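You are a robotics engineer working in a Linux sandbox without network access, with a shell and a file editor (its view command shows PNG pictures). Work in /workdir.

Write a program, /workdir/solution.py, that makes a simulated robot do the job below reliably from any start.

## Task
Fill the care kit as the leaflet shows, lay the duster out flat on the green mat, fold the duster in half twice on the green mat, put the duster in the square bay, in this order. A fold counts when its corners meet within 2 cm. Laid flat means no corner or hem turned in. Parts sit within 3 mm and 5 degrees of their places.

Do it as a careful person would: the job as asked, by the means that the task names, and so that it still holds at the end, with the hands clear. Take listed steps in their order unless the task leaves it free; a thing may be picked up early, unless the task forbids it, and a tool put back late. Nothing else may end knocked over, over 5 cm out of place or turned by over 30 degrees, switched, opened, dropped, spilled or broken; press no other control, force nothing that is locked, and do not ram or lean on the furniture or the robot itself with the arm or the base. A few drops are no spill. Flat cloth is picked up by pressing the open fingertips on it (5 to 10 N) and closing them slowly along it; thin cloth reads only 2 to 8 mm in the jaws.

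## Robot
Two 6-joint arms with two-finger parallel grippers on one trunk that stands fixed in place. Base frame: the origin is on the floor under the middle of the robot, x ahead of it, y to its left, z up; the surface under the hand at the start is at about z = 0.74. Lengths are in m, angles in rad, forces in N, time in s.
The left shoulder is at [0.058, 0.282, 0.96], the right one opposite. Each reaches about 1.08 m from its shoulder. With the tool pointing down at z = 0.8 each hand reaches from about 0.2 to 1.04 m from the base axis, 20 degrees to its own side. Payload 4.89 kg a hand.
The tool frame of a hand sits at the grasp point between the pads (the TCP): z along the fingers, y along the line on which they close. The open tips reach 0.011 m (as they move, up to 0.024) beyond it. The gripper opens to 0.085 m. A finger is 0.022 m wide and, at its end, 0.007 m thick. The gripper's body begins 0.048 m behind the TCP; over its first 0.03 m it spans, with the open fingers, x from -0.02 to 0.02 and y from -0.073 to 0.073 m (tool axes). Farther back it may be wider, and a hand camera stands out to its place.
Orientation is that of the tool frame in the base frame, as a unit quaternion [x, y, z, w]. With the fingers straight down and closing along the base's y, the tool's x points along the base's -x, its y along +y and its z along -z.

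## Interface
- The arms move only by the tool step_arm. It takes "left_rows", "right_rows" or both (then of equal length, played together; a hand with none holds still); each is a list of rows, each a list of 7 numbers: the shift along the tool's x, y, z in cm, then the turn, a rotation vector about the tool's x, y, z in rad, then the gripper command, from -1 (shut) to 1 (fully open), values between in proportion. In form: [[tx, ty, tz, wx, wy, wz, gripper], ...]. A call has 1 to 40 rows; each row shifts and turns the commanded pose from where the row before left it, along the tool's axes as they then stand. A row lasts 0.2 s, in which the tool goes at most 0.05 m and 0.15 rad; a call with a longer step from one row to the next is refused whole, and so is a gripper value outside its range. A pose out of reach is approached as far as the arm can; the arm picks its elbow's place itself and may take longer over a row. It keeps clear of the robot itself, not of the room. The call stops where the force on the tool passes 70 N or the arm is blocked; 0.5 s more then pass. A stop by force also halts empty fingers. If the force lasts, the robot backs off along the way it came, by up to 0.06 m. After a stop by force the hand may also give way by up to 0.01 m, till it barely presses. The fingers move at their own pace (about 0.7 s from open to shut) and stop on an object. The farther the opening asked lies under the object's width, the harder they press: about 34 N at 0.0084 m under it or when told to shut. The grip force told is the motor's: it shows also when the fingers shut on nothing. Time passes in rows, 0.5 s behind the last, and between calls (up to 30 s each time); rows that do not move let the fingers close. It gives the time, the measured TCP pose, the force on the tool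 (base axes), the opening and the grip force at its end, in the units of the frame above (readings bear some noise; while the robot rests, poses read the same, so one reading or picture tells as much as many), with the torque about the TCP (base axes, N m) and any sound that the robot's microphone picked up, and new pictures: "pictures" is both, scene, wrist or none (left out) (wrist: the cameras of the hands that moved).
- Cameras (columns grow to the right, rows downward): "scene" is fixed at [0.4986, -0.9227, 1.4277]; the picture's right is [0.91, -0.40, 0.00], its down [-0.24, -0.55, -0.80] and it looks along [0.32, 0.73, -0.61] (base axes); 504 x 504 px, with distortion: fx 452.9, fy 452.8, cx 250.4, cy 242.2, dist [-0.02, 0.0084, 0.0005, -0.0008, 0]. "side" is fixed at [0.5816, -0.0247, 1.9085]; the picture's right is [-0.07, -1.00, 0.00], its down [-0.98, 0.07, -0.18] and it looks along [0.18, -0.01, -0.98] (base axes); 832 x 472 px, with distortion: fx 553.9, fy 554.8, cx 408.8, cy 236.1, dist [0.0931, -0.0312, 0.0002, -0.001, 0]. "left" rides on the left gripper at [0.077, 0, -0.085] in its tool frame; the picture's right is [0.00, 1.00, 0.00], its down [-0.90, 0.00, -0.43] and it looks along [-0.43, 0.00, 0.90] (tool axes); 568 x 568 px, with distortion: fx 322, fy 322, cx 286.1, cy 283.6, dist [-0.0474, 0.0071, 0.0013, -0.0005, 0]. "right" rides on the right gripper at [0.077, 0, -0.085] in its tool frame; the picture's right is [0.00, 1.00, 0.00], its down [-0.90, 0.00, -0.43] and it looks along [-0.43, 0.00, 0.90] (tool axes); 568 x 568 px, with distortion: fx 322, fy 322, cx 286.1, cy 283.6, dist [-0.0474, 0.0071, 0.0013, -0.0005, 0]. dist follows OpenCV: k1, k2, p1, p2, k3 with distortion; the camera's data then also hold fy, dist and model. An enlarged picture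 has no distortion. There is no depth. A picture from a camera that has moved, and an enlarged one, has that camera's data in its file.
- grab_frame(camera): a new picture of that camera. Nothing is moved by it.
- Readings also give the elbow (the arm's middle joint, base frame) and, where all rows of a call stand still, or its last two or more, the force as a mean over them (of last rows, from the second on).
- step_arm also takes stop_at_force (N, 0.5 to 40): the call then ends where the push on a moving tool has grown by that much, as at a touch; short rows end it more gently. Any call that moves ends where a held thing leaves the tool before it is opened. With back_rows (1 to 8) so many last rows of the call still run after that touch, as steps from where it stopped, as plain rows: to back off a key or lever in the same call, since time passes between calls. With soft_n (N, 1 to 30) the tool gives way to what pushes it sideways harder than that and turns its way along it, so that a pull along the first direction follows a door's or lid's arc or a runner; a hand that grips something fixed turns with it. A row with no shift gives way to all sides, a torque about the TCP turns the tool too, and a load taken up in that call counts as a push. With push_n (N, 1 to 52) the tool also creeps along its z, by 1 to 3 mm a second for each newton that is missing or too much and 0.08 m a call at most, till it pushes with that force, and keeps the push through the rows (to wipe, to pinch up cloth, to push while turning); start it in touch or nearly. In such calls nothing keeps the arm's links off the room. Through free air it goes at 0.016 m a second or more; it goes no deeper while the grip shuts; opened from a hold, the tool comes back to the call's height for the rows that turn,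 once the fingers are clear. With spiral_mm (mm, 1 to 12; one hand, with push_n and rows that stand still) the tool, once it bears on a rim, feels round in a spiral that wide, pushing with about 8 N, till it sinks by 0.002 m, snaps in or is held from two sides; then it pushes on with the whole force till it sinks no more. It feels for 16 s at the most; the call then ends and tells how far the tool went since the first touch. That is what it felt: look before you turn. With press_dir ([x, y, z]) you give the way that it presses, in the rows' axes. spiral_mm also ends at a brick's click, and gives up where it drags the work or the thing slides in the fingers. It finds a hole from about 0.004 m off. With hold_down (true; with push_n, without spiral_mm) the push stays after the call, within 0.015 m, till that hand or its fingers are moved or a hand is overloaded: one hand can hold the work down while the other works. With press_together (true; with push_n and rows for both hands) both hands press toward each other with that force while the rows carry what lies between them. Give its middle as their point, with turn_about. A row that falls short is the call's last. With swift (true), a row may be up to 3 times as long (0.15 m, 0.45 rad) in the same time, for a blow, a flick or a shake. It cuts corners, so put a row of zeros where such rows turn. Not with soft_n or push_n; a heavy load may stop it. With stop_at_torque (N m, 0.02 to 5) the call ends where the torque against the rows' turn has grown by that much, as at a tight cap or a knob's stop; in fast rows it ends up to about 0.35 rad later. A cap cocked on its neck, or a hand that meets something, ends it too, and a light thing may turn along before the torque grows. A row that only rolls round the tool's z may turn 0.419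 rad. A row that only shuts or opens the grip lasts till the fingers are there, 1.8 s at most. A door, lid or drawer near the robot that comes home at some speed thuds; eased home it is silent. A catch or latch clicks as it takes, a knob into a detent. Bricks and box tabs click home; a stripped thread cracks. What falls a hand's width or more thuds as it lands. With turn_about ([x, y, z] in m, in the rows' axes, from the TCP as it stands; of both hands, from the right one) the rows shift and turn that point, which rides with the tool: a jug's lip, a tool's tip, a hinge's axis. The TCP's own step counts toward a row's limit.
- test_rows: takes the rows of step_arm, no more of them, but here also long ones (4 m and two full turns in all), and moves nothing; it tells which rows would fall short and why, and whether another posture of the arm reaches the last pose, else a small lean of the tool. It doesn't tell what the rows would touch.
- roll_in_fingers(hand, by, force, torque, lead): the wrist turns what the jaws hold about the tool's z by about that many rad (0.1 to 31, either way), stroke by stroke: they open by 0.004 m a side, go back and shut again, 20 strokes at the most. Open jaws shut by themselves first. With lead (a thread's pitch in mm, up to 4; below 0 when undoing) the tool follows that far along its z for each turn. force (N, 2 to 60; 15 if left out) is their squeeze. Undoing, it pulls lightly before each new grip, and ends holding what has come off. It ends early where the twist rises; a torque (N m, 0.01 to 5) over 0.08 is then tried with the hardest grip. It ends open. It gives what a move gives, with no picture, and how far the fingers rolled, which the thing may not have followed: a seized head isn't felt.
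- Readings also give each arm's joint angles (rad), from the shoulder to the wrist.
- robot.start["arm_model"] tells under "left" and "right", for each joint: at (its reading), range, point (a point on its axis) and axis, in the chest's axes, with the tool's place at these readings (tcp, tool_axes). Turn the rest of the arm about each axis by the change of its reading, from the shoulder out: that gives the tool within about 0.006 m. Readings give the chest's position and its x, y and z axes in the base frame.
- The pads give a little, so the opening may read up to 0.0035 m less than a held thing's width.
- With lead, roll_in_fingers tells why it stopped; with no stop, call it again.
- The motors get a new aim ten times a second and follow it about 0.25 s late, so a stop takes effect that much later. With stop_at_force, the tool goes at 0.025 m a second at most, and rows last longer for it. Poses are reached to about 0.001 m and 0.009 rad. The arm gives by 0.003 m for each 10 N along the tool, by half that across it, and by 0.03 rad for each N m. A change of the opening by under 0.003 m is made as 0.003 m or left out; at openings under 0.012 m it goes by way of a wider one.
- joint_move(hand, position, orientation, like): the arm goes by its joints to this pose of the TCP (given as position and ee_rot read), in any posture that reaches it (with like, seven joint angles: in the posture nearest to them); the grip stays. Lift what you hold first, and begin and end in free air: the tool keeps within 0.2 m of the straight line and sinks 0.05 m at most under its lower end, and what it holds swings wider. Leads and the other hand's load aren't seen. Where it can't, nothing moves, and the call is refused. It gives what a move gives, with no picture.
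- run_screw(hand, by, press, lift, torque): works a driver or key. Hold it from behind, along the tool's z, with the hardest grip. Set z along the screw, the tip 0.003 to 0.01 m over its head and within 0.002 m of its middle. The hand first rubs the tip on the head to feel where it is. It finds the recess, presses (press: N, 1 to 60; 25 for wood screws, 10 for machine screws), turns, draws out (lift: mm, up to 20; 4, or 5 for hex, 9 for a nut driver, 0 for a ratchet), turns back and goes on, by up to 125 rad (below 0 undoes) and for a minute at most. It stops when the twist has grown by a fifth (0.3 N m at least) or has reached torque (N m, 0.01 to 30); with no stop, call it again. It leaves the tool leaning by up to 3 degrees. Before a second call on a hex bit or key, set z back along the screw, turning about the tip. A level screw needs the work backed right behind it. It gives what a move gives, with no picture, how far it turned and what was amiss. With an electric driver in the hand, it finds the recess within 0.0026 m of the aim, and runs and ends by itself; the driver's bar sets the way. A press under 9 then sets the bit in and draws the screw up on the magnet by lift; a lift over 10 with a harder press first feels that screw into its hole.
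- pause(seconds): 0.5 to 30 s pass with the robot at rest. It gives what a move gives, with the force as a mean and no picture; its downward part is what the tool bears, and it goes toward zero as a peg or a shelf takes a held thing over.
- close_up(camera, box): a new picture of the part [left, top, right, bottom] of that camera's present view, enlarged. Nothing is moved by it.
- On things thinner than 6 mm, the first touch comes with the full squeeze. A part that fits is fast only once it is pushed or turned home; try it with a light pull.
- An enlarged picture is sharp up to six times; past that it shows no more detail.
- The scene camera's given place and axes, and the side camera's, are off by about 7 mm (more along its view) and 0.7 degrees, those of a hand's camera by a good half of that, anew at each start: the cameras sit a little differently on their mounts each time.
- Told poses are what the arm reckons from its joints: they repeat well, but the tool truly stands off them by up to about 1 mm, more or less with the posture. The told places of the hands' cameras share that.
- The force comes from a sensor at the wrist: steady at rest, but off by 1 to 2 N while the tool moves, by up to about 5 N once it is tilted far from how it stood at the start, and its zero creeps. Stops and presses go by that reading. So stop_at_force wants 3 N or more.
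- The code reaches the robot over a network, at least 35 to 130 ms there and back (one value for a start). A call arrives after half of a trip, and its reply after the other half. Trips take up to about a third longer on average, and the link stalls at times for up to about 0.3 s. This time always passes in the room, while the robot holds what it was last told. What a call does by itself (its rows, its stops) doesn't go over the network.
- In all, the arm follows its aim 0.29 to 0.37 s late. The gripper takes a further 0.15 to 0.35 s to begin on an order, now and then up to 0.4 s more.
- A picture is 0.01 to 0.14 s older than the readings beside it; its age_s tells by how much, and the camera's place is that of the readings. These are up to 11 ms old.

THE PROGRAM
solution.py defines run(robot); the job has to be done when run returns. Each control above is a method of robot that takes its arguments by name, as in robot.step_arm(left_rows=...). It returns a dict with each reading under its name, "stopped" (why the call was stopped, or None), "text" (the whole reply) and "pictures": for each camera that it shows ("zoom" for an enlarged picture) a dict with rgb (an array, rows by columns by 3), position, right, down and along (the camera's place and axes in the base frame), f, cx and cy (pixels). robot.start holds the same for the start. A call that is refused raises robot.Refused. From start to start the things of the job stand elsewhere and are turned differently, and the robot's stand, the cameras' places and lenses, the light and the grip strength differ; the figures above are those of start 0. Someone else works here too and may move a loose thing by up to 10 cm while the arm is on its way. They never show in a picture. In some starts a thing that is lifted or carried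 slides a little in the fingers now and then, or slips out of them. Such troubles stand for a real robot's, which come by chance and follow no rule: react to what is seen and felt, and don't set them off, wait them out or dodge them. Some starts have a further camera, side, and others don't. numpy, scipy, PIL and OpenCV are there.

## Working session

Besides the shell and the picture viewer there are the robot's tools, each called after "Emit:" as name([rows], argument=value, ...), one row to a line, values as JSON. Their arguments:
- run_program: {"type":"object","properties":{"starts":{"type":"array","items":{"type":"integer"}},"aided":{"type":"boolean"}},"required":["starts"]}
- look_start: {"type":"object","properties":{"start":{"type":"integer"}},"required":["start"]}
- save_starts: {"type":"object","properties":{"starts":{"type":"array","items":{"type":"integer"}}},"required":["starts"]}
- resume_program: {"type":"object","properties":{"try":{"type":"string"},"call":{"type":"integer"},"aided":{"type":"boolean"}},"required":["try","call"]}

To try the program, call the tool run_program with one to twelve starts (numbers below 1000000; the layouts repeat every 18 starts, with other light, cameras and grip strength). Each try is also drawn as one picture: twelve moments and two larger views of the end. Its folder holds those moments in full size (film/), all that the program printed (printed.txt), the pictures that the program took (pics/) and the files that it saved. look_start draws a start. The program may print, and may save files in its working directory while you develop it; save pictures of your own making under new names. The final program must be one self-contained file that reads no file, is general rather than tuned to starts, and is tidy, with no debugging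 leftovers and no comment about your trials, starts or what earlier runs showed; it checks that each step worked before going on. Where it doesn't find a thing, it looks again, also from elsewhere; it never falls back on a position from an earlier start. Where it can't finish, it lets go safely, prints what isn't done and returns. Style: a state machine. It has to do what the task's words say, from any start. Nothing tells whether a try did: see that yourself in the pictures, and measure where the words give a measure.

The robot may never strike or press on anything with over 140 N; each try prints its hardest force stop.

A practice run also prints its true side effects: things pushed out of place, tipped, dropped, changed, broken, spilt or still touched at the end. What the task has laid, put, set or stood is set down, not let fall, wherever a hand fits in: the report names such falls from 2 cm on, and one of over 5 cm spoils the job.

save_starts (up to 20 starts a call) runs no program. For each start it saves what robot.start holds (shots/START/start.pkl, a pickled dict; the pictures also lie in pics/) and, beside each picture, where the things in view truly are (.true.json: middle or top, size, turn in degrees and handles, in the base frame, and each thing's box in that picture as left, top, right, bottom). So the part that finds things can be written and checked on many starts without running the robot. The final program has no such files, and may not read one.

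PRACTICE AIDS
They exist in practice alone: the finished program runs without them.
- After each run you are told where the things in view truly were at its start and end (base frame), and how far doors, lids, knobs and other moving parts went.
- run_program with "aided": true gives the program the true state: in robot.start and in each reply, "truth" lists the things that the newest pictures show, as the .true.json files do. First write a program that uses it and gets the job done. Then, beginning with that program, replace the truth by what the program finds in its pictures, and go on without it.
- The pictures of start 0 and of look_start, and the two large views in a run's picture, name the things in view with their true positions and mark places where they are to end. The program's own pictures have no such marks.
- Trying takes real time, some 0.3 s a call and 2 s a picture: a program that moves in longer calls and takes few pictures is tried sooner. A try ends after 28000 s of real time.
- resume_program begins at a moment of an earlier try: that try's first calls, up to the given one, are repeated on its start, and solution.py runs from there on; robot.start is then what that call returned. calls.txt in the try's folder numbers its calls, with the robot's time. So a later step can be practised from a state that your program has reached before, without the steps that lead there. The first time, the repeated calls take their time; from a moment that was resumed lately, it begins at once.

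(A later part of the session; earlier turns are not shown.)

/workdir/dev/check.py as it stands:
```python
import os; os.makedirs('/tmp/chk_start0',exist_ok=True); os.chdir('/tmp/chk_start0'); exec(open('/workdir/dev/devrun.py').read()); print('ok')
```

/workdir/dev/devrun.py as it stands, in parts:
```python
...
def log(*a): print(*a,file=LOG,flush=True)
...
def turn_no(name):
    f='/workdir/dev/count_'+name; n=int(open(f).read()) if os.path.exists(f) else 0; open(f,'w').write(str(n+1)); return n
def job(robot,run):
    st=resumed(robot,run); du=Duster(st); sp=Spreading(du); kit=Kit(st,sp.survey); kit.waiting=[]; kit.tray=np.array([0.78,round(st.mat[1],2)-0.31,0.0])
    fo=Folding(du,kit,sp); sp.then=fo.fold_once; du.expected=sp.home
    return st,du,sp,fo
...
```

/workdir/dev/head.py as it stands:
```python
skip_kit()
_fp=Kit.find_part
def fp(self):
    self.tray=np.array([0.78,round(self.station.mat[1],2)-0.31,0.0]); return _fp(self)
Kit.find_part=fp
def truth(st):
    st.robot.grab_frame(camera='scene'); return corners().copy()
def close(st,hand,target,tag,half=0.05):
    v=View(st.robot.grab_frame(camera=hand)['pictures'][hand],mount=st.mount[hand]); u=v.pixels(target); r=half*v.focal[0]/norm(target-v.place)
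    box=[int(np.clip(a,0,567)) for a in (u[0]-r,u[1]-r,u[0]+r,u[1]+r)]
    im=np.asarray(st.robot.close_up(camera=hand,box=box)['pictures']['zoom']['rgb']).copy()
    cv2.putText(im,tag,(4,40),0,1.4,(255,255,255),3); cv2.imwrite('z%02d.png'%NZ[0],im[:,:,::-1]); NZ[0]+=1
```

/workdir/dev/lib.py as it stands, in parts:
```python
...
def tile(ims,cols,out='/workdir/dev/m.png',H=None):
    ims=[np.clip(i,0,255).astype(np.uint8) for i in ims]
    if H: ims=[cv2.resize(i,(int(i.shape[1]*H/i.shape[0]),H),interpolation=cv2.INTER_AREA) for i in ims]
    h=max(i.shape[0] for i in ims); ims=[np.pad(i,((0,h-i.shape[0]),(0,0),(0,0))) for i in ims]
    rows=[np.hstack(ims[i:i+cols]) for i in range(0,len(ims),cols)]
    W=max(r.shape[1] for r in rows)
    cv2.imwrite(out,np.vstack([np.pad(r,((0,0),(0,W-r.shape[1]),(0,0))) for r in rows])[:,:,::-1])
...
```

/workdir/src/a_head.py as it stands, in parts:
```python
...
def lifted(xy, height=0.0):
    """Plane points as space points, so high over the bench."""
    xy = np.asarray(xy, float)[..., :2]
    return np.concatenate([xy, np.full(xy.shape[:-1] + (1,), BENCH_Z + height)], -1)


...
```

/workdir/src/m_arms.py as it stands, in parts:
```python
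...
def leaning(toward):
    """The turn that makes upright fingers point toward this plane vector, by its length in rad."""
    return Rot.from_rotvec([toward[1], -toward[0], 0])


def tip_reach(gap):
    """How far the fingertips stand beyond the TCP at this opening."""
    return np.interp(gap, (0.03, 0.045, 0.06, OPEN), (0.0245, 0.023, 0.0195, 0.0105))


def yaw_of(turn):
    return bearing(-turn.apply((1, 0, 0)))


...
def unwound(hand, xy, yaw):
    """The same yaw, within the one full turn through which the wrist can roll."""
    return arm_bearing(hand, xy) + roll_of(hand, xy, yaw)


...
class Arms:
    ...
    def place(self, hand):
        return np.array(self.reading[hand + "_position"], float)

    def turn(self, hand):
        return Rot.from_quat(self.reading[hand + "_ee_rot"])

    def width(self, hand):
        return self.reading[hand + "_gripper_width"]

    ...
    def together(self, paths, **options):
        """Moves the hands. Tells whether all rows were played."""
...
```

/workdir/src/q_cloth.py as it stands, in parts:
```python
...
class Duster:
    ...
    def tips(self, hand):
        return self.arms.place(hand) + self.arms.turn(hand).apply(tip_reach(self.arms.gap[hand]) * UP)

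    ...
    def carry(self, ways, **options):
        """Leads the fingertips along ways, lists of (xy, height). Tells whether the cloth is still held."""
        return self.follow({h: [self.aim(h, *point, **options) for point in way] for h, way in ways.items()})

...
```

```bash
cd /workdir; python3 dev/ops.py 051 | cut -c1-700; grep -H "^TRIAL\|^FINAL\|GIVEUP" runs/051_*/log.txt | sed 's/runs.051_start//; s/.log.txt//' | cut -c1-120; tail -qn2 runs/051_*/printed.txt
```

```text
start84 [0:0.28] corner [1:0.38] hem [2:0.46] hem [3:0.47] hem [4:0.46] hem [5:0.51] hem [6:0.46] hem [7:0.91 285x288 c[3,11,8,8] z 0 0 7 0] smooth [8:0.95 291x292 c[5,1,5,5] z 0 0 8 0] turn_r [9:0.87 281x282 c[5,5,10,9] z 0 0 10 0] untuck [10:0.88 282x282 c[5,5,10,9] z 0 0 10 0] hem [11:0.91 278x292 c[6,8,10,6] z 0 0 0 0] smooth [12:0.95 290x292 c[4,2,3,5] z 0 0 1 0] [13:0.84] stretc [14:0.84] hem [15:0.91 284x283 c[0,5,12,4] z 0 0 1 0] smooth

start85 [0:0.26] corner [1:0.40] hem [2:0.43] hem [3:0.87 288x276 c[7,4,2,9] z 0 0 0 1] smooth [4:0.95 293x289 c[2,5,3,6] z 0 0 5 1] hem-FAIL [5:0.70] hem [6:0.66] hem [7:0.89 284x288 c[5,1,6] z 0 0 6 0] smooth [8:0.95 291x290 c[3,4,1,5] z 4 0 6 1] [9:0.86 272x273 c[4,8,3,0] z 2 0 5 3] stretc [10:0.86 272x271 c[3,8,3,0] z 2 0 5 3] hem [11:0.90 274x291 c[8,8,3,10] z 4 0 0 3] smooth [12:0.95 291x290 c[3,7,3,2] z 3 0 2 4] [13:0.94 287x288 c[4,7,4,3] z 2 0 1 3] stretc [14:0.49 148x293 F1 3D7 xy3 z 1 4 7 0] [15:0.48 146x295 F1 3D8 xy8 z 2 2 4 0] [16:0.26 156x149 F2 3D19 xy18 z 6 5 0 2]

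start86 [0:0.24] corner [1:0.53] hem [2:0.86 264x295 c[8,2,1,1] z 7 7 0 3] smooth [3:0.91 290x292 c[4,3,2,3] z 4 6 1 2] hem [4:0.97 290x296 c[3,5,1,4] z 0 0 0 0] smooth [5:0.98 295x294 c[3,3,3,3] z 1 3 1 0] [6:0.98 295x296 c[2,1,3,4] z 5 3 0 0] stretc [7:0.51 149x300 F1 3D5 xy5 z 0 0 1 2] [8:0.48 145x293 F1 3D9 xy8 z 0 0 2 4] [9:0.28 157x160 F2 3D45 xy45 z 4 5 1 1]

start87 [0:0.18] corner [1:0.30] hem [2:0.50] hem [3:0.65] hem [4:0.93 289x290 c[2,10,1,33] z 6 9 0 0] smooth [5:0.94 291x292 c[3,10,3,36] z 5 9 0 0] brush_ [6:0.95 291x294 c[3,6,1,21] z 6 9 0 0] untuck [7:0.96 294x294 c[2,6,2,35] z 4 9 0 0] hem [8:0.92 283x294 c[4,8,1,21] z 8 8 0 0] smooth [9:0.96 294x295 c[2,7,2,33] z 9 10 0 0] brush_ [10:0.96 293x295 c[3,7,2,32] z 9 10 0 0] hem [11:0.92 273x295 c[6,7,4,10] z 7 10 0 0] smooth [12:0.96 294x296 c[1,8,1,22] z 5 10 5 0] brush_ [13:0.96 292x297 c[0,7,1,32] z 5 10 1 0] untuck

start88 

start89 [0:0.24] corner [1:0.39] hem [2:0.44] hem [3:0.90 280x289 c[6,5,5,4] z 0 0 0 0] smooth [4:0.96 293x293 c[1,5,2,0] z 0 0 1 3] [5:0.96 291x294 c[2,6,3,4] z 0 0 1 3] stretc [6:0.50 148x297 F1 3D6 xy2 z 0 3 5 6] [7:0.48 144x297 F1 3D8 xy6 z 0 2 5 6] [8:0.26 155x150 F2 3D23 xy21 z 0 6 8 0]

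start90 [0:0.17] corner-FAIL [1:0.18] corner [2:0.26] hem [3:0.39] hem-FAIL [4:0.37] hem [5:0.45] hem [6:0.94 288x291 c[2,1,4,3] z 19 0 0 5] smooth [7:0.94 292x290 c[1,1,5,2] z 17 0 0 3] hem [8:0.86 264x287 c[4,6,5,7] z 16 0 0 0] hem [9:0.94 287x291 c[2,8,8,3] z 5 0 4 3] smooth [10:0.96 292x292 c[1,4,3,2] z 6 2 0 2] [11:0.96 292x292 c[2,1,3,1] z 3 0 0 0] stretc [12:0.49 147x294 F1 3D3 xy3 z 4 0 1 6] [13:0.48 144x295 F1 3D8 xy8 z 3 0 0 7] [14:0.26 156x150 F2 3D19 xy18 z 4 2 0 7]

start91 [0:0.17] corner [1:0.42] hem [2:0.41] hem-FAIL [3:0.40] hem [4:0.52] hem [5:0.94 285x294 c[6,11,0,5] z 7 11 0 0] smooth [6:0.97 294x294 c[2,10,4,2] z 7 11 1 0] brush_ [7:0.97 293x293 c[3,6,4,3] z 7 9 1 0] [8:0.98 294x296 c[2,5,3,5] z 5 7 1 0] stretc [9:0.50 148x297 F1 3D7 xy3 z 0 0 7 6] [10:0.49 144x298 F1 3D10 xy6 z 0 0 8 5] [11:0.26 154x151 F2 3D21 xy19 z 2 1 10 0]

start92 [0:0.23] corner [1:0.45] hem [2:0.53] hem [3:0.93 287x287 c[11,7,1,1] z 6 10 0 1] smooth [4:0.95 292x288 c[11,4,2,2] z 5 10 0 2] brush_ [5:0.95 291x289 c[7,4,2,3] z 5 11 0 2] turn_r [6:0.93 289x287 c[2,4,9,2] z 5 11 0 2] untuck [7:0.95 293x289 c[2,8,4,2] z 4 11 0 1] [8:0.88 278x277 c[2,11,4,5] z 5 12 0 1] stretc [9:0.88 278x277 c[1,12,4,5] z 5 12 0 1] hem [10:0.89 280x280 c[3,3,0,1] z 4 10 2 2] smooth [11:0.94 291x287 c[3,7,1,4] z 5 11 0 1] [12:0.96 293x292 c[1,8,1,3] z 4 11 0 1] stretc [13:0.49 147x294 F1 3D6 xy2 z 6 0 1 4] [14:0.42] [15:0.25]

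start93 [0:0.18] corner [1:0.41] hem [2:0.43] hem [3:0.66] hem [4:0.93 286x288 c[4,3,6,1] z 0 0 8 0] smooth [5:0.95 293x291 c[3,3,3,1] z 0 0 7 0] [6:0.95 291x291 c[4,3,3,2] z 0 0 4 0] stretc [7:0.49 148x295 F1 3D4 xy4 z 4 2 0 3] [8:0.47 142x295 F1 3D2 xy2 z 6 1 0 6] [9:0.26 155x149 F2 3D19 xy18 z 8 0 3 8]

start94 [0:0.19] corner [1:0.34] hem [2:0.45] hem [3:0.95 291x292 c[3,4,2,3] z 0 3 11 1] smooth [4:0.96 294x291 c[5,1,1,2] z 0 3 11 2] [5:0.95 291x290 c[5,2,2,3] z 0 2 0 2] stretc [6:0.49 148x294 F1 3D4 xy2 z 2 5 2 0] [7:0.47 146x288 F1 3D6 xy3 z 2 7 2 0] [8:0.27 161x151 F2 3D36 xy36 z 0 10 5 2]

start95 [0:0.27] corner [1:0.35] hem [2:0.44] hem-FAIL [3:0.46] hem [4:0.85 285x280 c[1,3,1] z 4 0 0 0] hem [5:0.90 277x291 c[9,17,2,7] z 1 0 10 0] smooth [6:0.96 293x290 c[3,12,4,0] z 5 0 8 0] brush_ [7:0.96 293x291 c[4,13,4,1] z 5 0 8 0] turn_r [8:0.95 293x290 c[14,3,6,4] z 5 0 9 0] untuck [9:0.96 294x291 c[3,5,3,1] z 4 0 6 0] [10:0.95 290x290 c[4,4,5,3] z 5 0 5 0] stretc [11:0.49 148x295 F1 3D7 xy2 z 7 0 0 1] [12:0.20] [13:0.24]

85:TRIAL 0 2 R [15, 6] L [-39, -36] w 8.8 22.9 pre 3 8
85:TRIAL 1 3 R [31, 30] L [-25, -25] w 88.0 10.8 pre 8 6
85:TRIAL 2 4 R [18, 12] L [-42, -31] w 4.4 3.3 pre 5 6
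85:TRIAL 3 1 R [21, 23] L [-15, -15] w 9.7 5.3 pre 8 13
85:FINAL 2 True
86:TRIAL 0 3 R [34, 20] L [-32, -30] w 4.0 7.5 pre 4 6
86:TRIAL 1 4 R [33, 33] L [-8, 2] w 8.0 4.0 pre 4 7
86:TRIAL 2 1 R [14, 12] L [-21, -19] w 8.8 4.0 pre 12 21
86:TRIAL 3 2 R [48, 41] L [-30, -32] w 2.7 2.7 pre 13 23
86:FINAL 3 True
89:TRIAL 0 2 R [14, 10] L [-30, -29] w 8.0 8.0 pre 6 3
89:TRIAL 1 3 R [33, 33] L [-18, -19] w 88.1 88.1 pre 13 6
89:TRIAL 2 4 R [20, 19] L [-32, -29] w 7.1 4.3 pre 11 6
89:TRIAL 3 1 R [22, 21] L [-17, -15] w 6.4 6.0 pre 9 7
89:FINAL 2 True
90:TRIAL 0 3 R [18, 7] L [-46, -40] w 3.6 3.1 pre 2 3
90:TRIAL 1 4 R [41, 40] L [-9, -17] w 4.1 4.1 pre 10 4
90:TRIAL 2 1 R [18, 14] L [-25, -17] w 4.3 4.1 pre 11 15
90:TRIAL 3 2 R [27, 28] L [-41, -42] w 6.5 4.3 pre 10 5
90:FINAL 3 True
91:TRIAL 0 4 R [8, 6] L [-44, -40] w 6.5 3.2 pre 8 6
91:TRIAL 1 1 R [40, 39] L [8, 11] w 2.7 4.7 pre 8 6
91:TRIAL 2 2 R [10, 7] L [-34, -27] w 4.0 3.2 pre 21 10
91:TRIAL 3 3 R [29, 28] L [-28, -28] w 5.3 4.0 pre 8 5
91:FINAL 4 True
92:TRIAL 0 1 R [35, 12] L [-27, -24] w 3.7 53.3 pre 6 3
92:TRIAL 1 2 R [33, 38] L [-39, -37] w 4.4 3.7 pre 13 7
92:GIVEUP [[0.626, -0.108, 0.75], [0.621, -0.11, 0.741], [0.612, 0.146, 0.742], [0.613, 0.146, 0.744]]
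92:FINAL 1 True
93:TRIAL 0 2 R [6, 1] L [-40, -38] w 4.7 4.0 pre 3 5
93:TRIAL 1 3 R [27, 28] L [-34, -29] w 2.9 4.7 pre 14 3
93:TRIAL 2 4 R [24, 25] L [-38, -38] w 5.8 3.2 pre 14 3
93:TRIAL 3 1 R [35, 27] L [-10, -10] w 4.0 6.8 pre 4 4
93:FINAL 2 True
94:TRIAL 0 3 R [26, 25] L [-32, -31] w 11.2 4.4 pre 4 3
94:TRIAL 1 4 R [42, 42] L [-20, -16] w 4.8 4.1 pre 6 3
94:TRIAL 2 1 R [8, 1] L [-32, -32] w 4.1 3.7 pre 5 2
94:TRIAL 3 2 R [50, 47] L [-15, -14] w 6.5 3.7 pre 6 3
94:FINAL 3 True
95:TRIAL 0 4 R [23, 21] L [-31, -30] w 6.7 50.5 pre 2 7
95:GIVEUP [[0.6, -0.264, 0.741], [0.617, -0.271, 0.75], [0.675, -0.252, 0.741], [0.725, -0.258, 0.754]]
95:FINAL 4 False
Not done: the duster cannot be laid flat
Not done: the duster cannot be laid flat
Not done: the right camera does not show the edges of the mat
```

```bash
cd /workdir; python3 - <<'EOF'
exec(open('/workdir/dev/lib.py').read())
G={1:[],2:[],3:[],4:[]}
for d in sorted(glob.glob('runs/051_*')):
    L=open(d+'/log.txt').read().split('\n'); k=0
    for l in L:
        m=re.match(r'TRIAL \d (\d)|FINAL (\d)',l)
        if m:
            v=int(m.group(1) or m.group(2))
            if v in(1,4): k+=1
            f=d+'/z%02d.png'%k; k+=1
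            if os.path.exists(f): G[v].append(cv2.imread(f)[:,:,::-1])
ims=[]
for v in G:
    row=G[v][:12]; ims+=row+[np.zeros_like(row[0])]*(12-len(row))
tile(ims[:24],6,'/workdir/dev/m.png',H=320); tile(ims[24:],6,'/workdir/dev/m2.png',H=320)
EOF
```

```text
(no output)
```

View /workdir/dev/m.png

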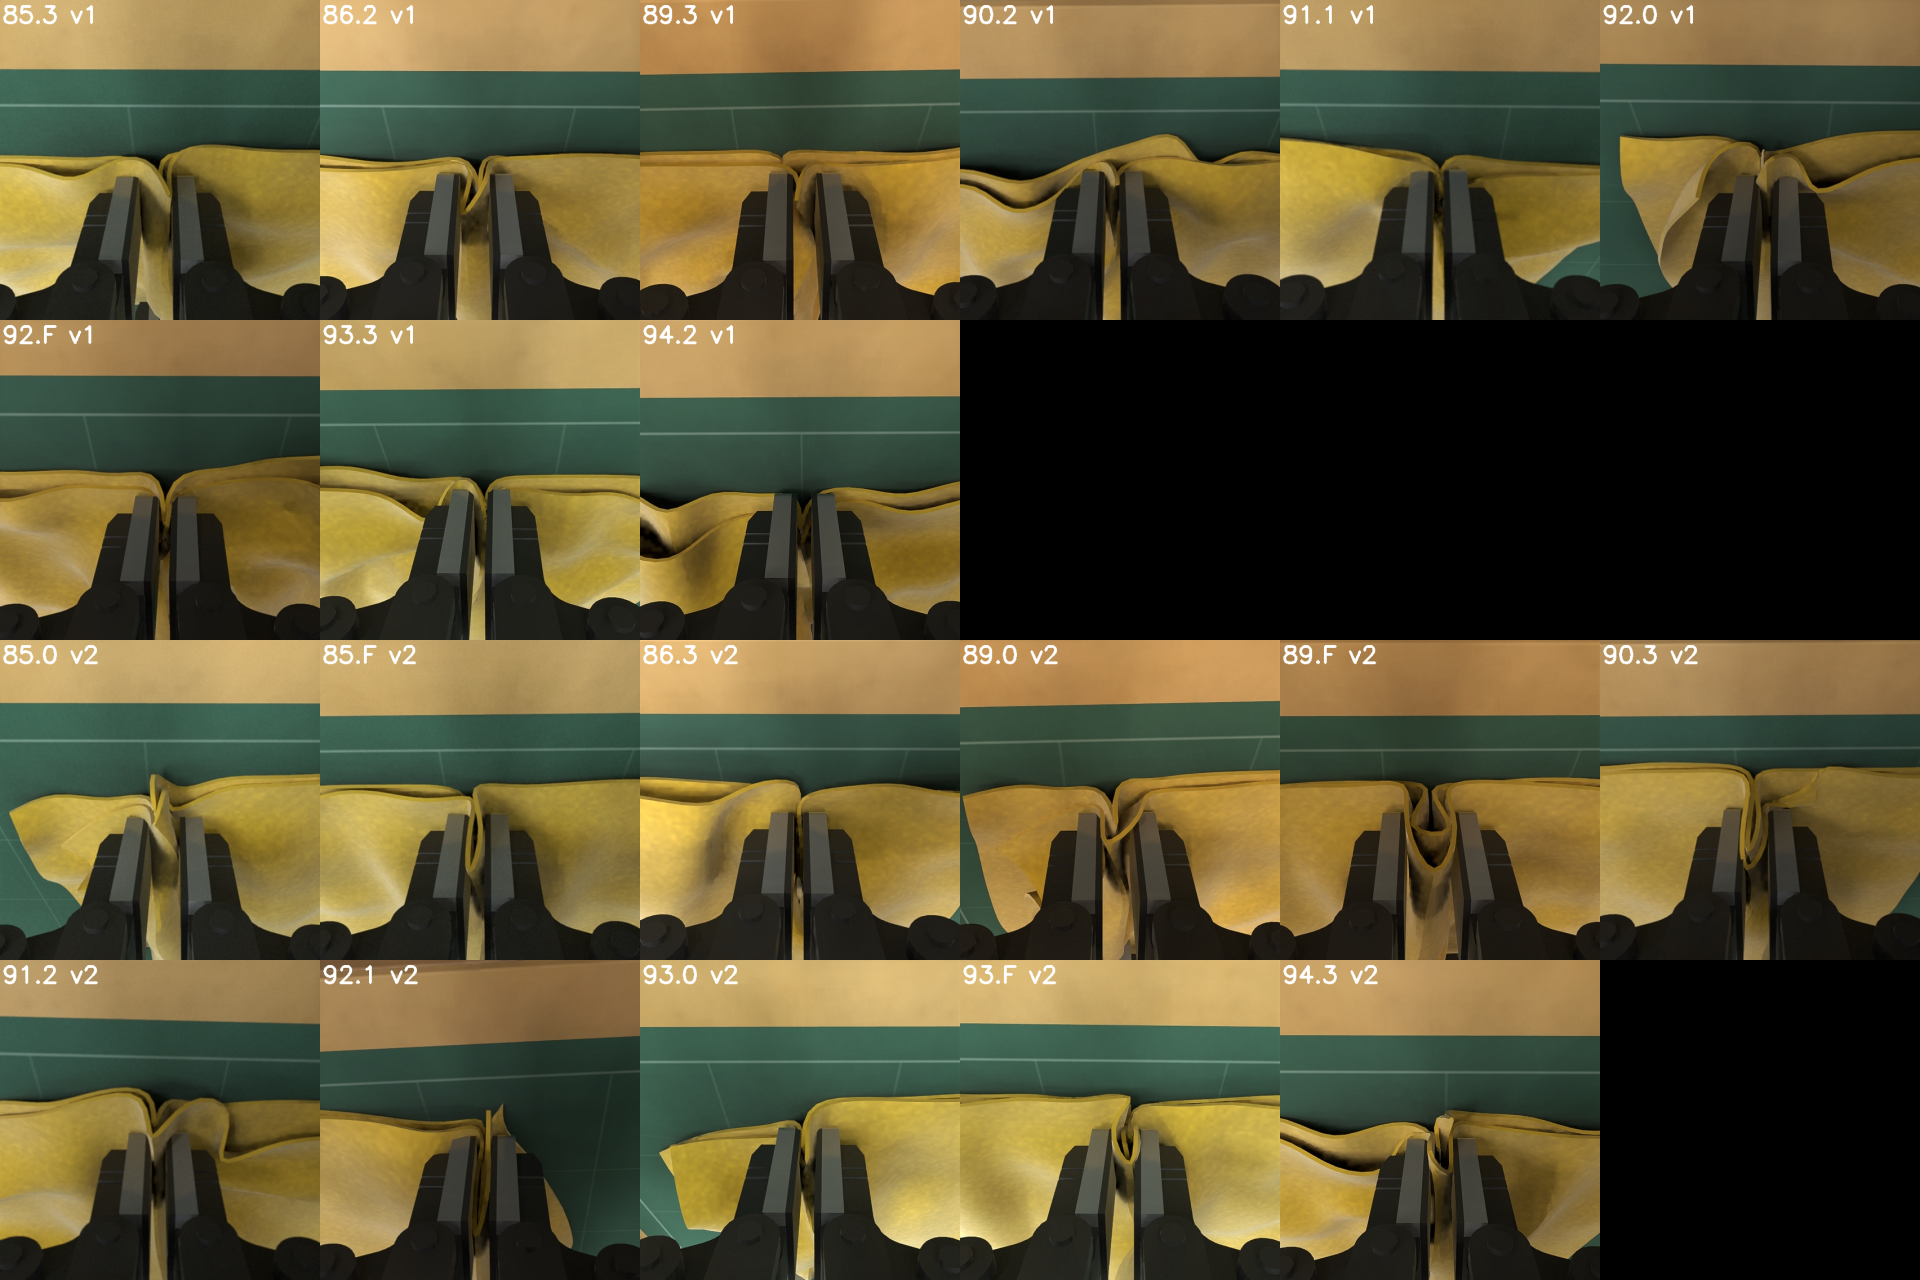

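View /workdir/dev/m2.png

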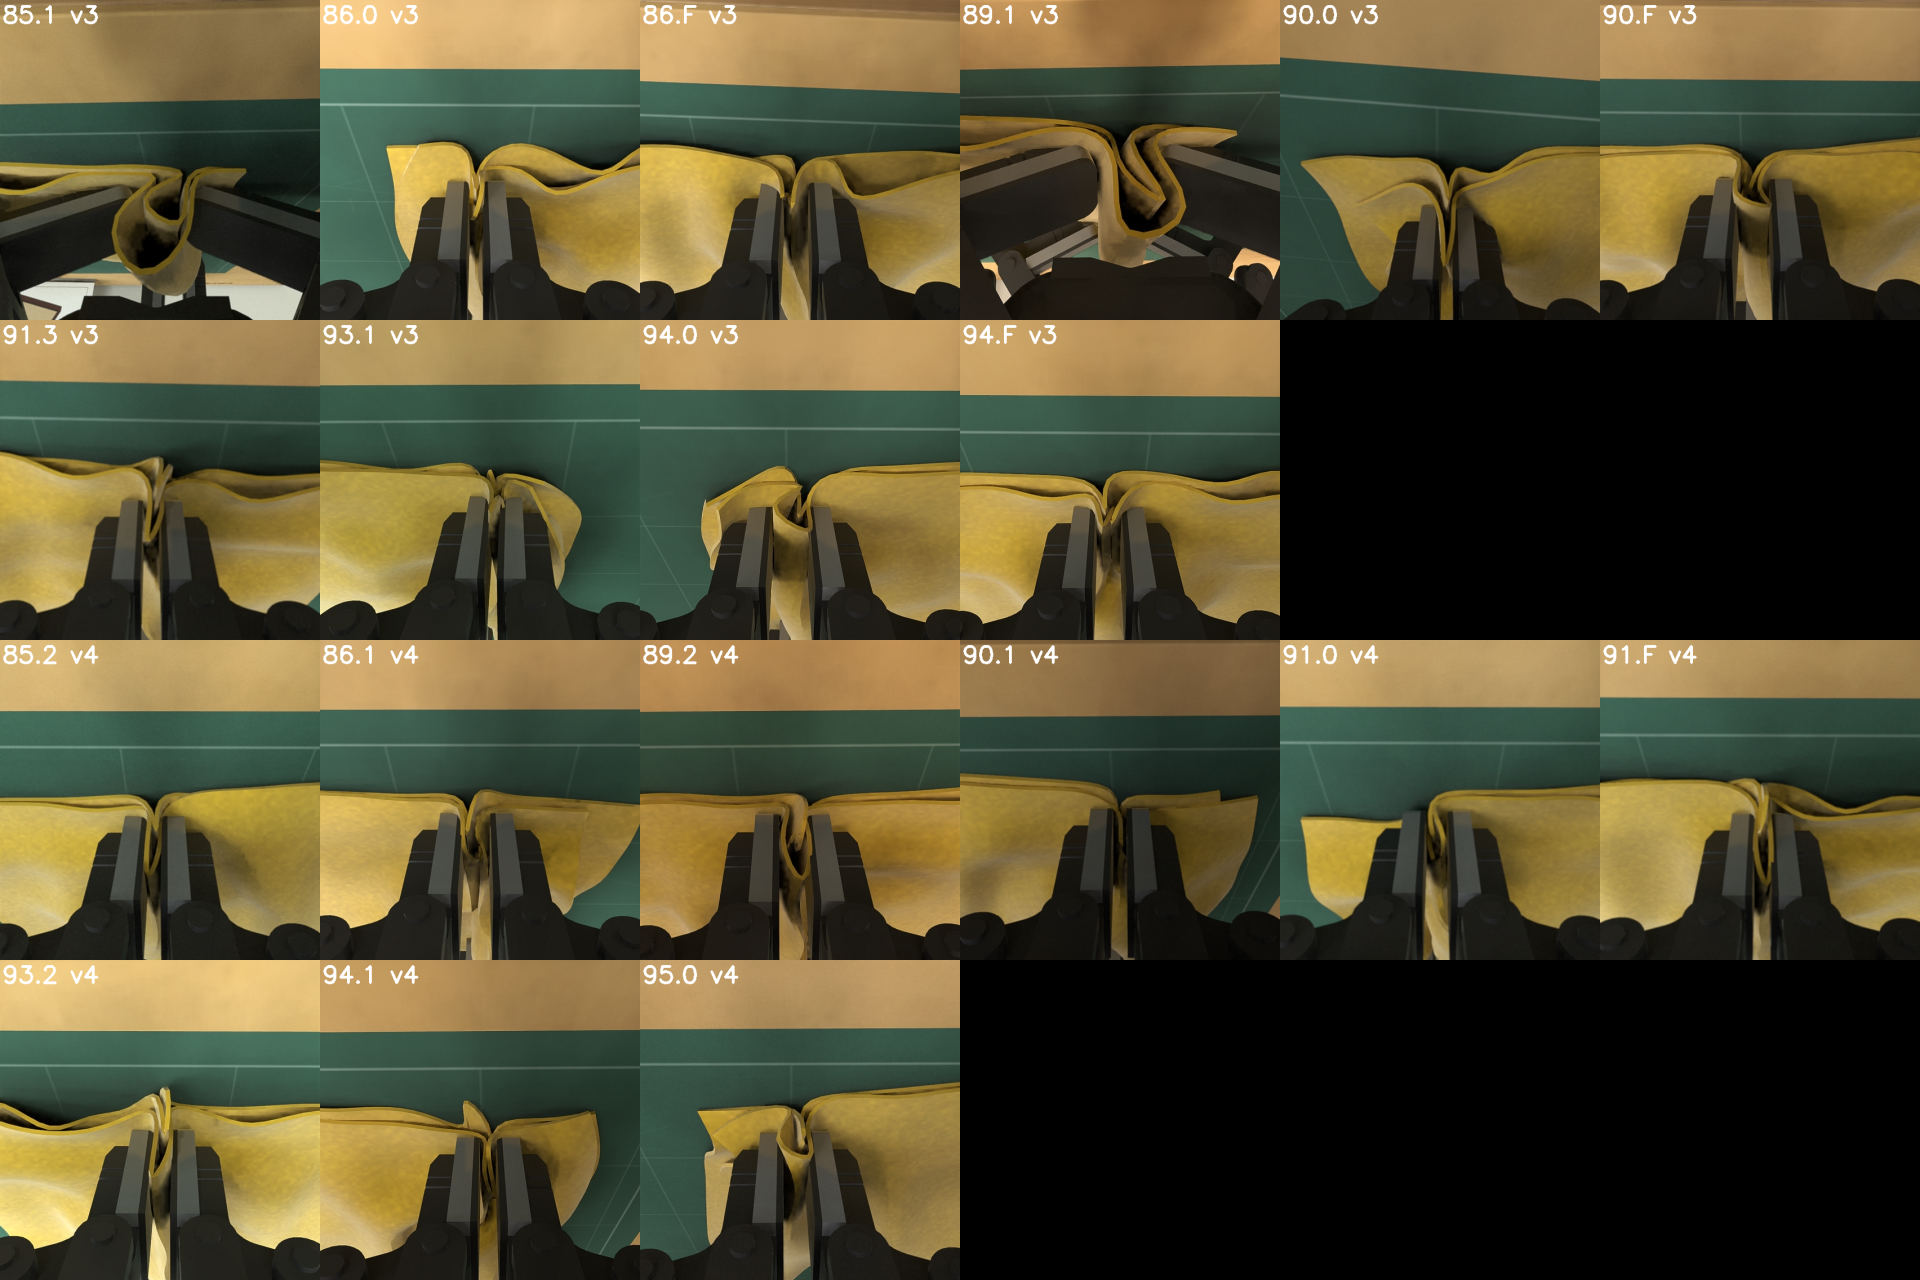

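```bash
cd /workdir; rm -f dev/count_*; cat > dev/exp.py <<'EOF'
exec(open('/workdir/dev/head.py').read())
def hump(du,P,g0,g1,lift,force=9,near='left',tag=''):
    A=du.arms; st=du.station
    A.together({h:[du.aim(h,p.xy,0.018,gap=g0,level=True,rows=2)] for h,p in P.items()})
    A.together({h:[du.aim(h,p.xy,0.003,gap=g0,level=True,speed=CREEP)] for h,p in P.items()},stop_at_force=4)
    A.together({h:[Aim(rows=2)] for h in P},push_n=force)
    gs=np.linspace(g0,g1,5)[1:]
    A.together({h:[Aim(A.place(h)-A.turn(h).apply(UP)*(tip_reach(g)-tip_reach(g0)),gap=g,rows=2) for g in gs] for h in P},push_n=force)
    hem=lifted(P[near].xy-(0.022,0),0.015); close(st,near,hem,tag+' hump',0.04)
    A.together({h:[Aim(A.place(h)+(lift+0.002)*UP,speed=CREEP)] for h in P})
    A.together({h:[Aim(gap=g,rows=2) for g in np.linspace(g1,0.013,4)[1:]]+[Aim(gap=SHUT,rows=3)] for h in P})
    close(st,near,hem,tag+' shut',0.04)
VAR=[(0.085,0.035,0.006),(0.085,0.05,0.008),(0.065,0.035,0.005),(0.085,0.045,0.015)]
def run(robot):
    n=turn_no('a'); var=VAR[n]
    st,du,sp,fo=job(robot,'044_start70'); A=du.arms
    du.lean['left']=np.array([0.4,0.0])
    for h in HANDS: du.yaw[h]=unwound(h,A.place(h),yaw_of(leaning(-du.lean[h])*A.turn(h)))
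    P={'left':Pinch(np.array([0.6428,-0.0896]),np.array([0,1.]),0.065),'right':Pinch(np.array([0.7523,-0.0897]),np.array([0,1.]),0.065)}
    hump(du,P,*var,tag=str(n)); K0=truth(st)
    du.carry({h:[(du.tips(h)[:2],0.18)] for h in HANDS},speed=0.06)
    K=truth(st); log('K',var,np.round(1000*K0[:,1]).tolist(),np.round(1000*(K-du.tips('left'))).astype(int).tolist(),'w',A.width('left'),A.width('right'))
EOF
python3 dev/check.py; cat > dev/lastn.sh <<'EOF'
#!/bin/bash
# lastn.sh N cols H pattern
cd /workdir; D=$(ls -d runs/* | tail -$1); for d in $D; do echo $d $(tail -n2 $d/printed.txt); grep "${4:-^K \|STOP.*[^e] 70}" $d/log.txt | cut -c1-260; done
python3 - $2 $3 $D <<'PY'
exec(open('/workdir/dev/lib.py').read())
ims=[cv2.imread(f)[:,:,::-1] for d in sys.argv[3:] for f in sorted(glob.glob('/workdir/'+d+'/z*.png'))]
if ims: tile(ims,int(sys.argv[1]),H=int(sys.argv[2]))
PY
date
EOF
grep -n "STOP\|TEXT" runs/051_start95/log.txt | grep -v "stop_at_force" | cut -c1-330; grep "fit_mat\|fit_bench" runs/051_start88/log.txt | cut -c1-250
```

```text
ok
22:   #18 t=41/68 find_part<fp  l[0.682, 0.3701, 0.875] F[-0.1, -0.3, 0.4] w45.2 STOP stopped in row 10 (left hand): the held thing left the tool; the commanded pose is now the
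296:   TEXT right hand out of reach, approached as far as the arm can: row 1 (row 1: the arm would meet the robot's body; short by 0.0 m and 0.0 rad)
298:   TEXT right hand out of reach, approached as far as the arm can: row 1 (row 1: the arm would meet the robot's body; short by 0.0 m and 0.0 rad)
314:   #237 t=625/1736 rest<f2  l[0.6854, 0.0554, 0.8898] F[-0.4, -0.9, 1.4] w80.0 r[0.6862, -0.2383, 0.8878] F[-0.3, -0.8, -1.9] w80.5 STOP stopped in row 6 (right hand): the force on the tool passed its limit at 74 N (the reading
333:   #253 t=662/1785 hover<pinchv<f2  l[0.6424, -0.1695, 0.8964] F[-0.7, -0.7, 1.7] w60.0 r[0.7117, -0.2731, 0.8979] F[1.0, -0.9, -0.6] w65.3 STOP stopped in row 17 (left hand): the arm was blocked (arm near the other arm); the commanded
334:   TEXT left hand out of reach, approached as far as the arm can: row 17 (row 17: the arm would meet the other arm; short by 0.024 m and 0.035 rad)
337:   TEXT left hand out of reach, approached as far as the arm can: row 3 (row 3: the arm would meet the other arm; short by 0.004 m and 0.017 rad)
339:   TEXT left hand out of reach, approached as far as the arm can: row 2 (row 2: the arm would meet the other arm; short by 0.003 m and 0.017 rad)
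342:   TEXT right hand out of reach, approached as far as the arm can: row 4 (row 4: the arm would meet the other arm; short by 0.01 m and 0.0 rad)
344:   TEXT right hand out of reach, approached as far as the arm can: row 1 (row 1: the arm would meet the other arm; short by 0.006 m and 0.0 rad)
fit_mat((V,V,V),[0.79, -0.1, 0.0]) -> ([0.7906, -0.1104, -0.0003],[0.0003, -0.0015, -0.005, -0.0004, -0.0012, 0.0016])
fit_bench_edge((V,V,V),[0.7906, -0.1104, -0.0003]) -> -0.2115
fit_mat((V,V,V),[0.7906, -0.1104, -0.0003]) -> None
fit_mat((V,V,V,V,V,V),[0.7906, -0.1104, -0.0003]) -> None
```

Emit:
resume_program(try="044_start70", call=127, aided=true)

```text
start 70: the program ran to its end; ended at 342 s after 13 calls; force stops 0; side effects: care cloth is still touched; picture: runs/052_start70/film.png
truly, at the start (base frame, m): wax tin middle [0.688, 0.094, 0.753], turned -40.0 degrees; horsehair brush middle [0.665, 0.326, 0.756], turned -100.0 degrees; balm bottle middle [0.746, 0.391, 0.779], turned -36.0 degrees; edge slicker middle [0.801, 0.233, 0.771], turned -13.0 degrees; duster middle [0.927, 0.148, 0.759], its own corners [[0.879, 0.251, 0.741], [0.914, 0.148, 0.741], [1.045, 0.085, 0.747], [0.855, 0.149, 0.741]], 25% lying open; green mat top [0.79, -0.11, 0.74], turned -90.0 degrees; square bay top [0.738, -0.42, 0.745], turned -90.0 degrees; care kit tray middle [0.78, -0.42, 0.751], turned -90.0 degrees; door lever middle [0.389, 0.672, 1.021], turned to -0.0 degrees (shut 0.0, open 40.0); care kit leaflet middle [1.147, -0.379, 0.873], turned -95.0 degrees
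truly, at the end (base frame, m): wax tin middle [0.62, 0.444, 0.753], turned 50.0 degrees; horsehair brush middle [0.665, 0.326, 0.756], turned -100.0 degrees; balm bottle middle [0.746, 0.391, 0.779], turned -36.0 degrees; edge slicker middle [0.69, 0.446, 0.771], turned 78.0 degrees; duster middle [0.693, -0.089, 0.874], its own corners [[0.617, -0.097, 0.798], [0.615, -0.097, 0.829], [0.635, -0.079, 0.805], [0.644, -0.091, 0.795]], 7% lying open; green mat top [0.79, -0.11, 0.74], turned -90.0 degrees; square bay top [0.738, -0.42, 0.745], turned -90.0 degrees; care kit tray middle [0.78, -0.42, 0.751], turned -90.0 degrees
truly, parts that move: door lever turns from 0 (shut) to 40 (open) degrees: -0 at the start, -0 to -0 on the way, -0 at the end
```

Emit:
resume_program(try="044_start70", call=127, aided=true)

```text
start 70: the program ran to its end; ended at 344 s after 13 calls; force stops 0; side effects: care cloth is still touched; picture: runs/053_start70/film.png
truly, at the start (base frame, m): wax tin middle [0.688, 0.094, 0.753], turned -40.0 degrees; horsehair brush middle [0.665, 0.326, 0.756], turned -100.0 degrees; balm bottle middle [0.746, 0.391, 0.779], turned -36.0 degrees; edge slicker middle [0.801, 0.233, 0.771], turned -13.0 degrees; duster middle [0.927, 0.148, 0.759], its own corners [[0.879, 0.251, 0.741], [0.914, 0.148, 0.741], [1.045, 0.085, 0.747], [0.855, 0.149, 0.741]], 25% lying open; green mat top [0.79, -0.11, 0.74], turned -90.0 degrees; square bay top [0.738, -0.42, 0.745], turned -90.0 degrees; care kit tray middle [0.78, -0.42, 0.751], turned -90.0 degrees; door lever middle [0.389, 0.672, 1.021], turned to -0.0 degrees (shut 0.0, open 40.0); care kit leaflet middle [1.147, -0.379, 0.873], turned -95.0 degrees
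truly, at the end (base frame, m): wax tin middle [0.62, 0.444, 0.753], turned 50.0 degrees; horsehair brush middle [0.665, 0.326, 0.756], turned -100.0 degrees; balm bottle middle [0.746, 0.391, 0.779], turned -36.0 degrees; edge slicker middle [0.69, 0.446, 0.771], turned 78.0 degrees; duster middle [0.708, -0.09, 0.858], its own corners [[0.703, -0.088, 0.741], [0.625, -0.095, 0.817], [0.654, -0.082, 0.79], [0.677, -0.075, 0.77]], 12% lying open; green mat top [0.79, -0.11, 0.74], turned -90.0 degrees; square bay top [0.738, -0.42, 0.745], turned -90.0 degrees; care kit tray middle [0.78, -0.42, 0.751], turned -90.0 degrees
truly, parts that move: door lever turns from 0 (shut) to 40 (open) degrees: -0 at the start, -0 to -0 on the way, -0 at the end
```

Emit:
resume_program(try="044_start70", call=127, aided=true)

```text
start 70: the program ran to its end; ended at 357 s after 13 calls; force stops 0; side effects: care cloth is still touched; picture: runs/054_start70/film.png
truly, at the start (base frame, m): wax tin middle [0.688, 0.094, 0.753], turned -40.0 degrees; horsehair brush middle [0.665, 0.326, 0.756], turned -100.0 degrees; balm bottle middle [0.746, 0.391, 0.779], turned -36.0 degrees; edge slicker middle [0.801, 0.233, 0.771], turned -13.0 degrees; duster middle [0.927, 0.148, 0.759], its own corners [[0.879, 0.251, 0.741], [0.914, 0.148, 0.741], [1.045, 0.085, 0.747], [0.855, 0.149, 0.741]], 25% lying open; green mat top [0.79, -0.11, 0.74], turned -90.0 degrees; square bay top [0.738, -0.42, 0.745], turned -90.0 degrees; care kit tray middle [0.78, -0.42, 0.751], turned -90.0 degrees; door lever middle [0.389, 0.672, 1.021], turned to -0.0 degrees (shut 0.0, open 40.0); care kit leaflet middle [1.147, -0.379, 0.873], turned -95.0 degrees
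truly, at the end (base frame, m): wax tin middle [0.62, 0.444, 0.753], turned 50.0 degrees; horsehair brush middle [0.665, 0.326, 0.756], turned -100.0 degrees; balm bottle middle [0.746, 0.391, 0.779], turned -36.0 degrees; edge slicker middle [0.69, 0.446, 0.771], turned 78.0 degrees; duster middle [0.694, -0.091, 0.865], its own corners [[0.638, -0.101, 0.773], [0.618, -0.098, 0.813], [0.626, -0.089, 0.807], [0.627, -0.095, 0.802]], 7% lying open; green mat top [0.79, -0.11, 0.74], turned -90.0 degrees; square bay top [0.738, -0.42, 0.745], turned -90.0 degrees; care kit tray middle [0.78, -0.42, 0.751], turned -90.0 degrees
truly, parts that move: door lever turns from 0 (shut) to 40 (open) degrees: -0 at the start, -0 to -0 on the way, -0 at the end
```

Emit:
resume_program(try="044_start70", call=127, aided=true)

```text
start 70: the program ran to its end; ended at 344 s after 13 calls; force stops 0; side effects: care cloth is still touched; picture: runs/055_start70/film.png
truly, at the start (base frame, m): wax tin middle [0.688, 0.094, 0.753], turned -40.0 degrees; horsehair brush middle [0.665, 0.326, 0.756], turned -100.0 degrees; balm bottle middle [0.746, 0.391, 0.779], turned -36.0 degrees; edge slicker middle [0.801, 0.233, 0.771], turned -13.0 degrees; duster middle [0.927, 0.148, 0.759], its own corners [[0.879, 0.251, 0.741], [0.914, 0.148, 0.741], [1.045, 0.085, 0.747], [0.855, 0.149, 0.741]], 25% lying open; green mat top [0.79, -0.11, 0.74], turned -90.0 degrees; square bay top [0.738, -0.42, 0.745], turned -90.0 degrees; care kit tray middle [0.78, -0.42, 0.751], turned -90.0 degrees; door lever middle [0.389, 0.672, 1.021], turned to -0.0 degrees (shut 0.0, open 40.0); care kit leaflet middle [1.147, -0.379, 0.873], turned -95.0 degrees
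truly, at the end (base frame, m): wax tin middle [0.62, 0.444, 0.753], turned 50.0 degrees; horsehair brush middle [0.665, 0.326, 0.756], turned -100.0 degrees; balm bottle middle [0.746, 0.391, 0.779], turned -36.0 degrees; edge slicker middle [0.69, 0.446, 0.771], turned 78.0 degrees; duster middle [0.706, -0.091, 0.852], its own corners [[0.705, -0.1, 0.741], [0.621, -0.094, 0.815], [0.644, -0.092, 0.791], [0.678, -0.082, 0.76]], 10% lying open; green mat top [0.79, -0.11, 0.74], turned -90.0 degrees; square bay top [0.738, -0.42, 0.745], turned -90.0 degrees; care kit tray middle [0.78, -0.42, 0.751], turned -90.0 degrees
truly, parts that move: door lever turns from 0 (shut) to 40 (open) degrees: -0 at the start, -0 to -0 on the way, -0 at the end
```

```bash
cd /workdir; bash dev/lastn.sh 4 4 400
```

```text
runs/052_start70
K (0.085, 0.035, 0.006) [-216.0, -202.0, 32.0, 29.0] [[-29, -9, -127], [-31, -9, -96], [-11, 10, -120], [-2, -2, -130]] w 0.0044 0.0072
runs/053_start70
K (0.085, 0.05, 0.008) [-215.0, -198.0, 39.0, 38.0] [[56, 2, -182], [-22, -5, -106], [7, 9, -133], [30, 16, -153]] w 0.01 0.0088
runs/054_start70
K (0.065, 0.035, 0.005) [-223.0, -204.0, 29.0, 27.0] [[-8, -12, -151], [-28, -8, -111], [-20, 1, -117], [-19, -6, -122]] w 0.004 0.004
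runs/055_start70
K (0.085, 0.045, 0.015) [-221.0, -208.0, 41.0, 37.0] [[57, -11, -183], [-27, -4, -109], [-4, -3, -133], [30, 7, -164]] w 0.0108 0.0056
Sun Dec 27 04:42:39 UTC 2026
```

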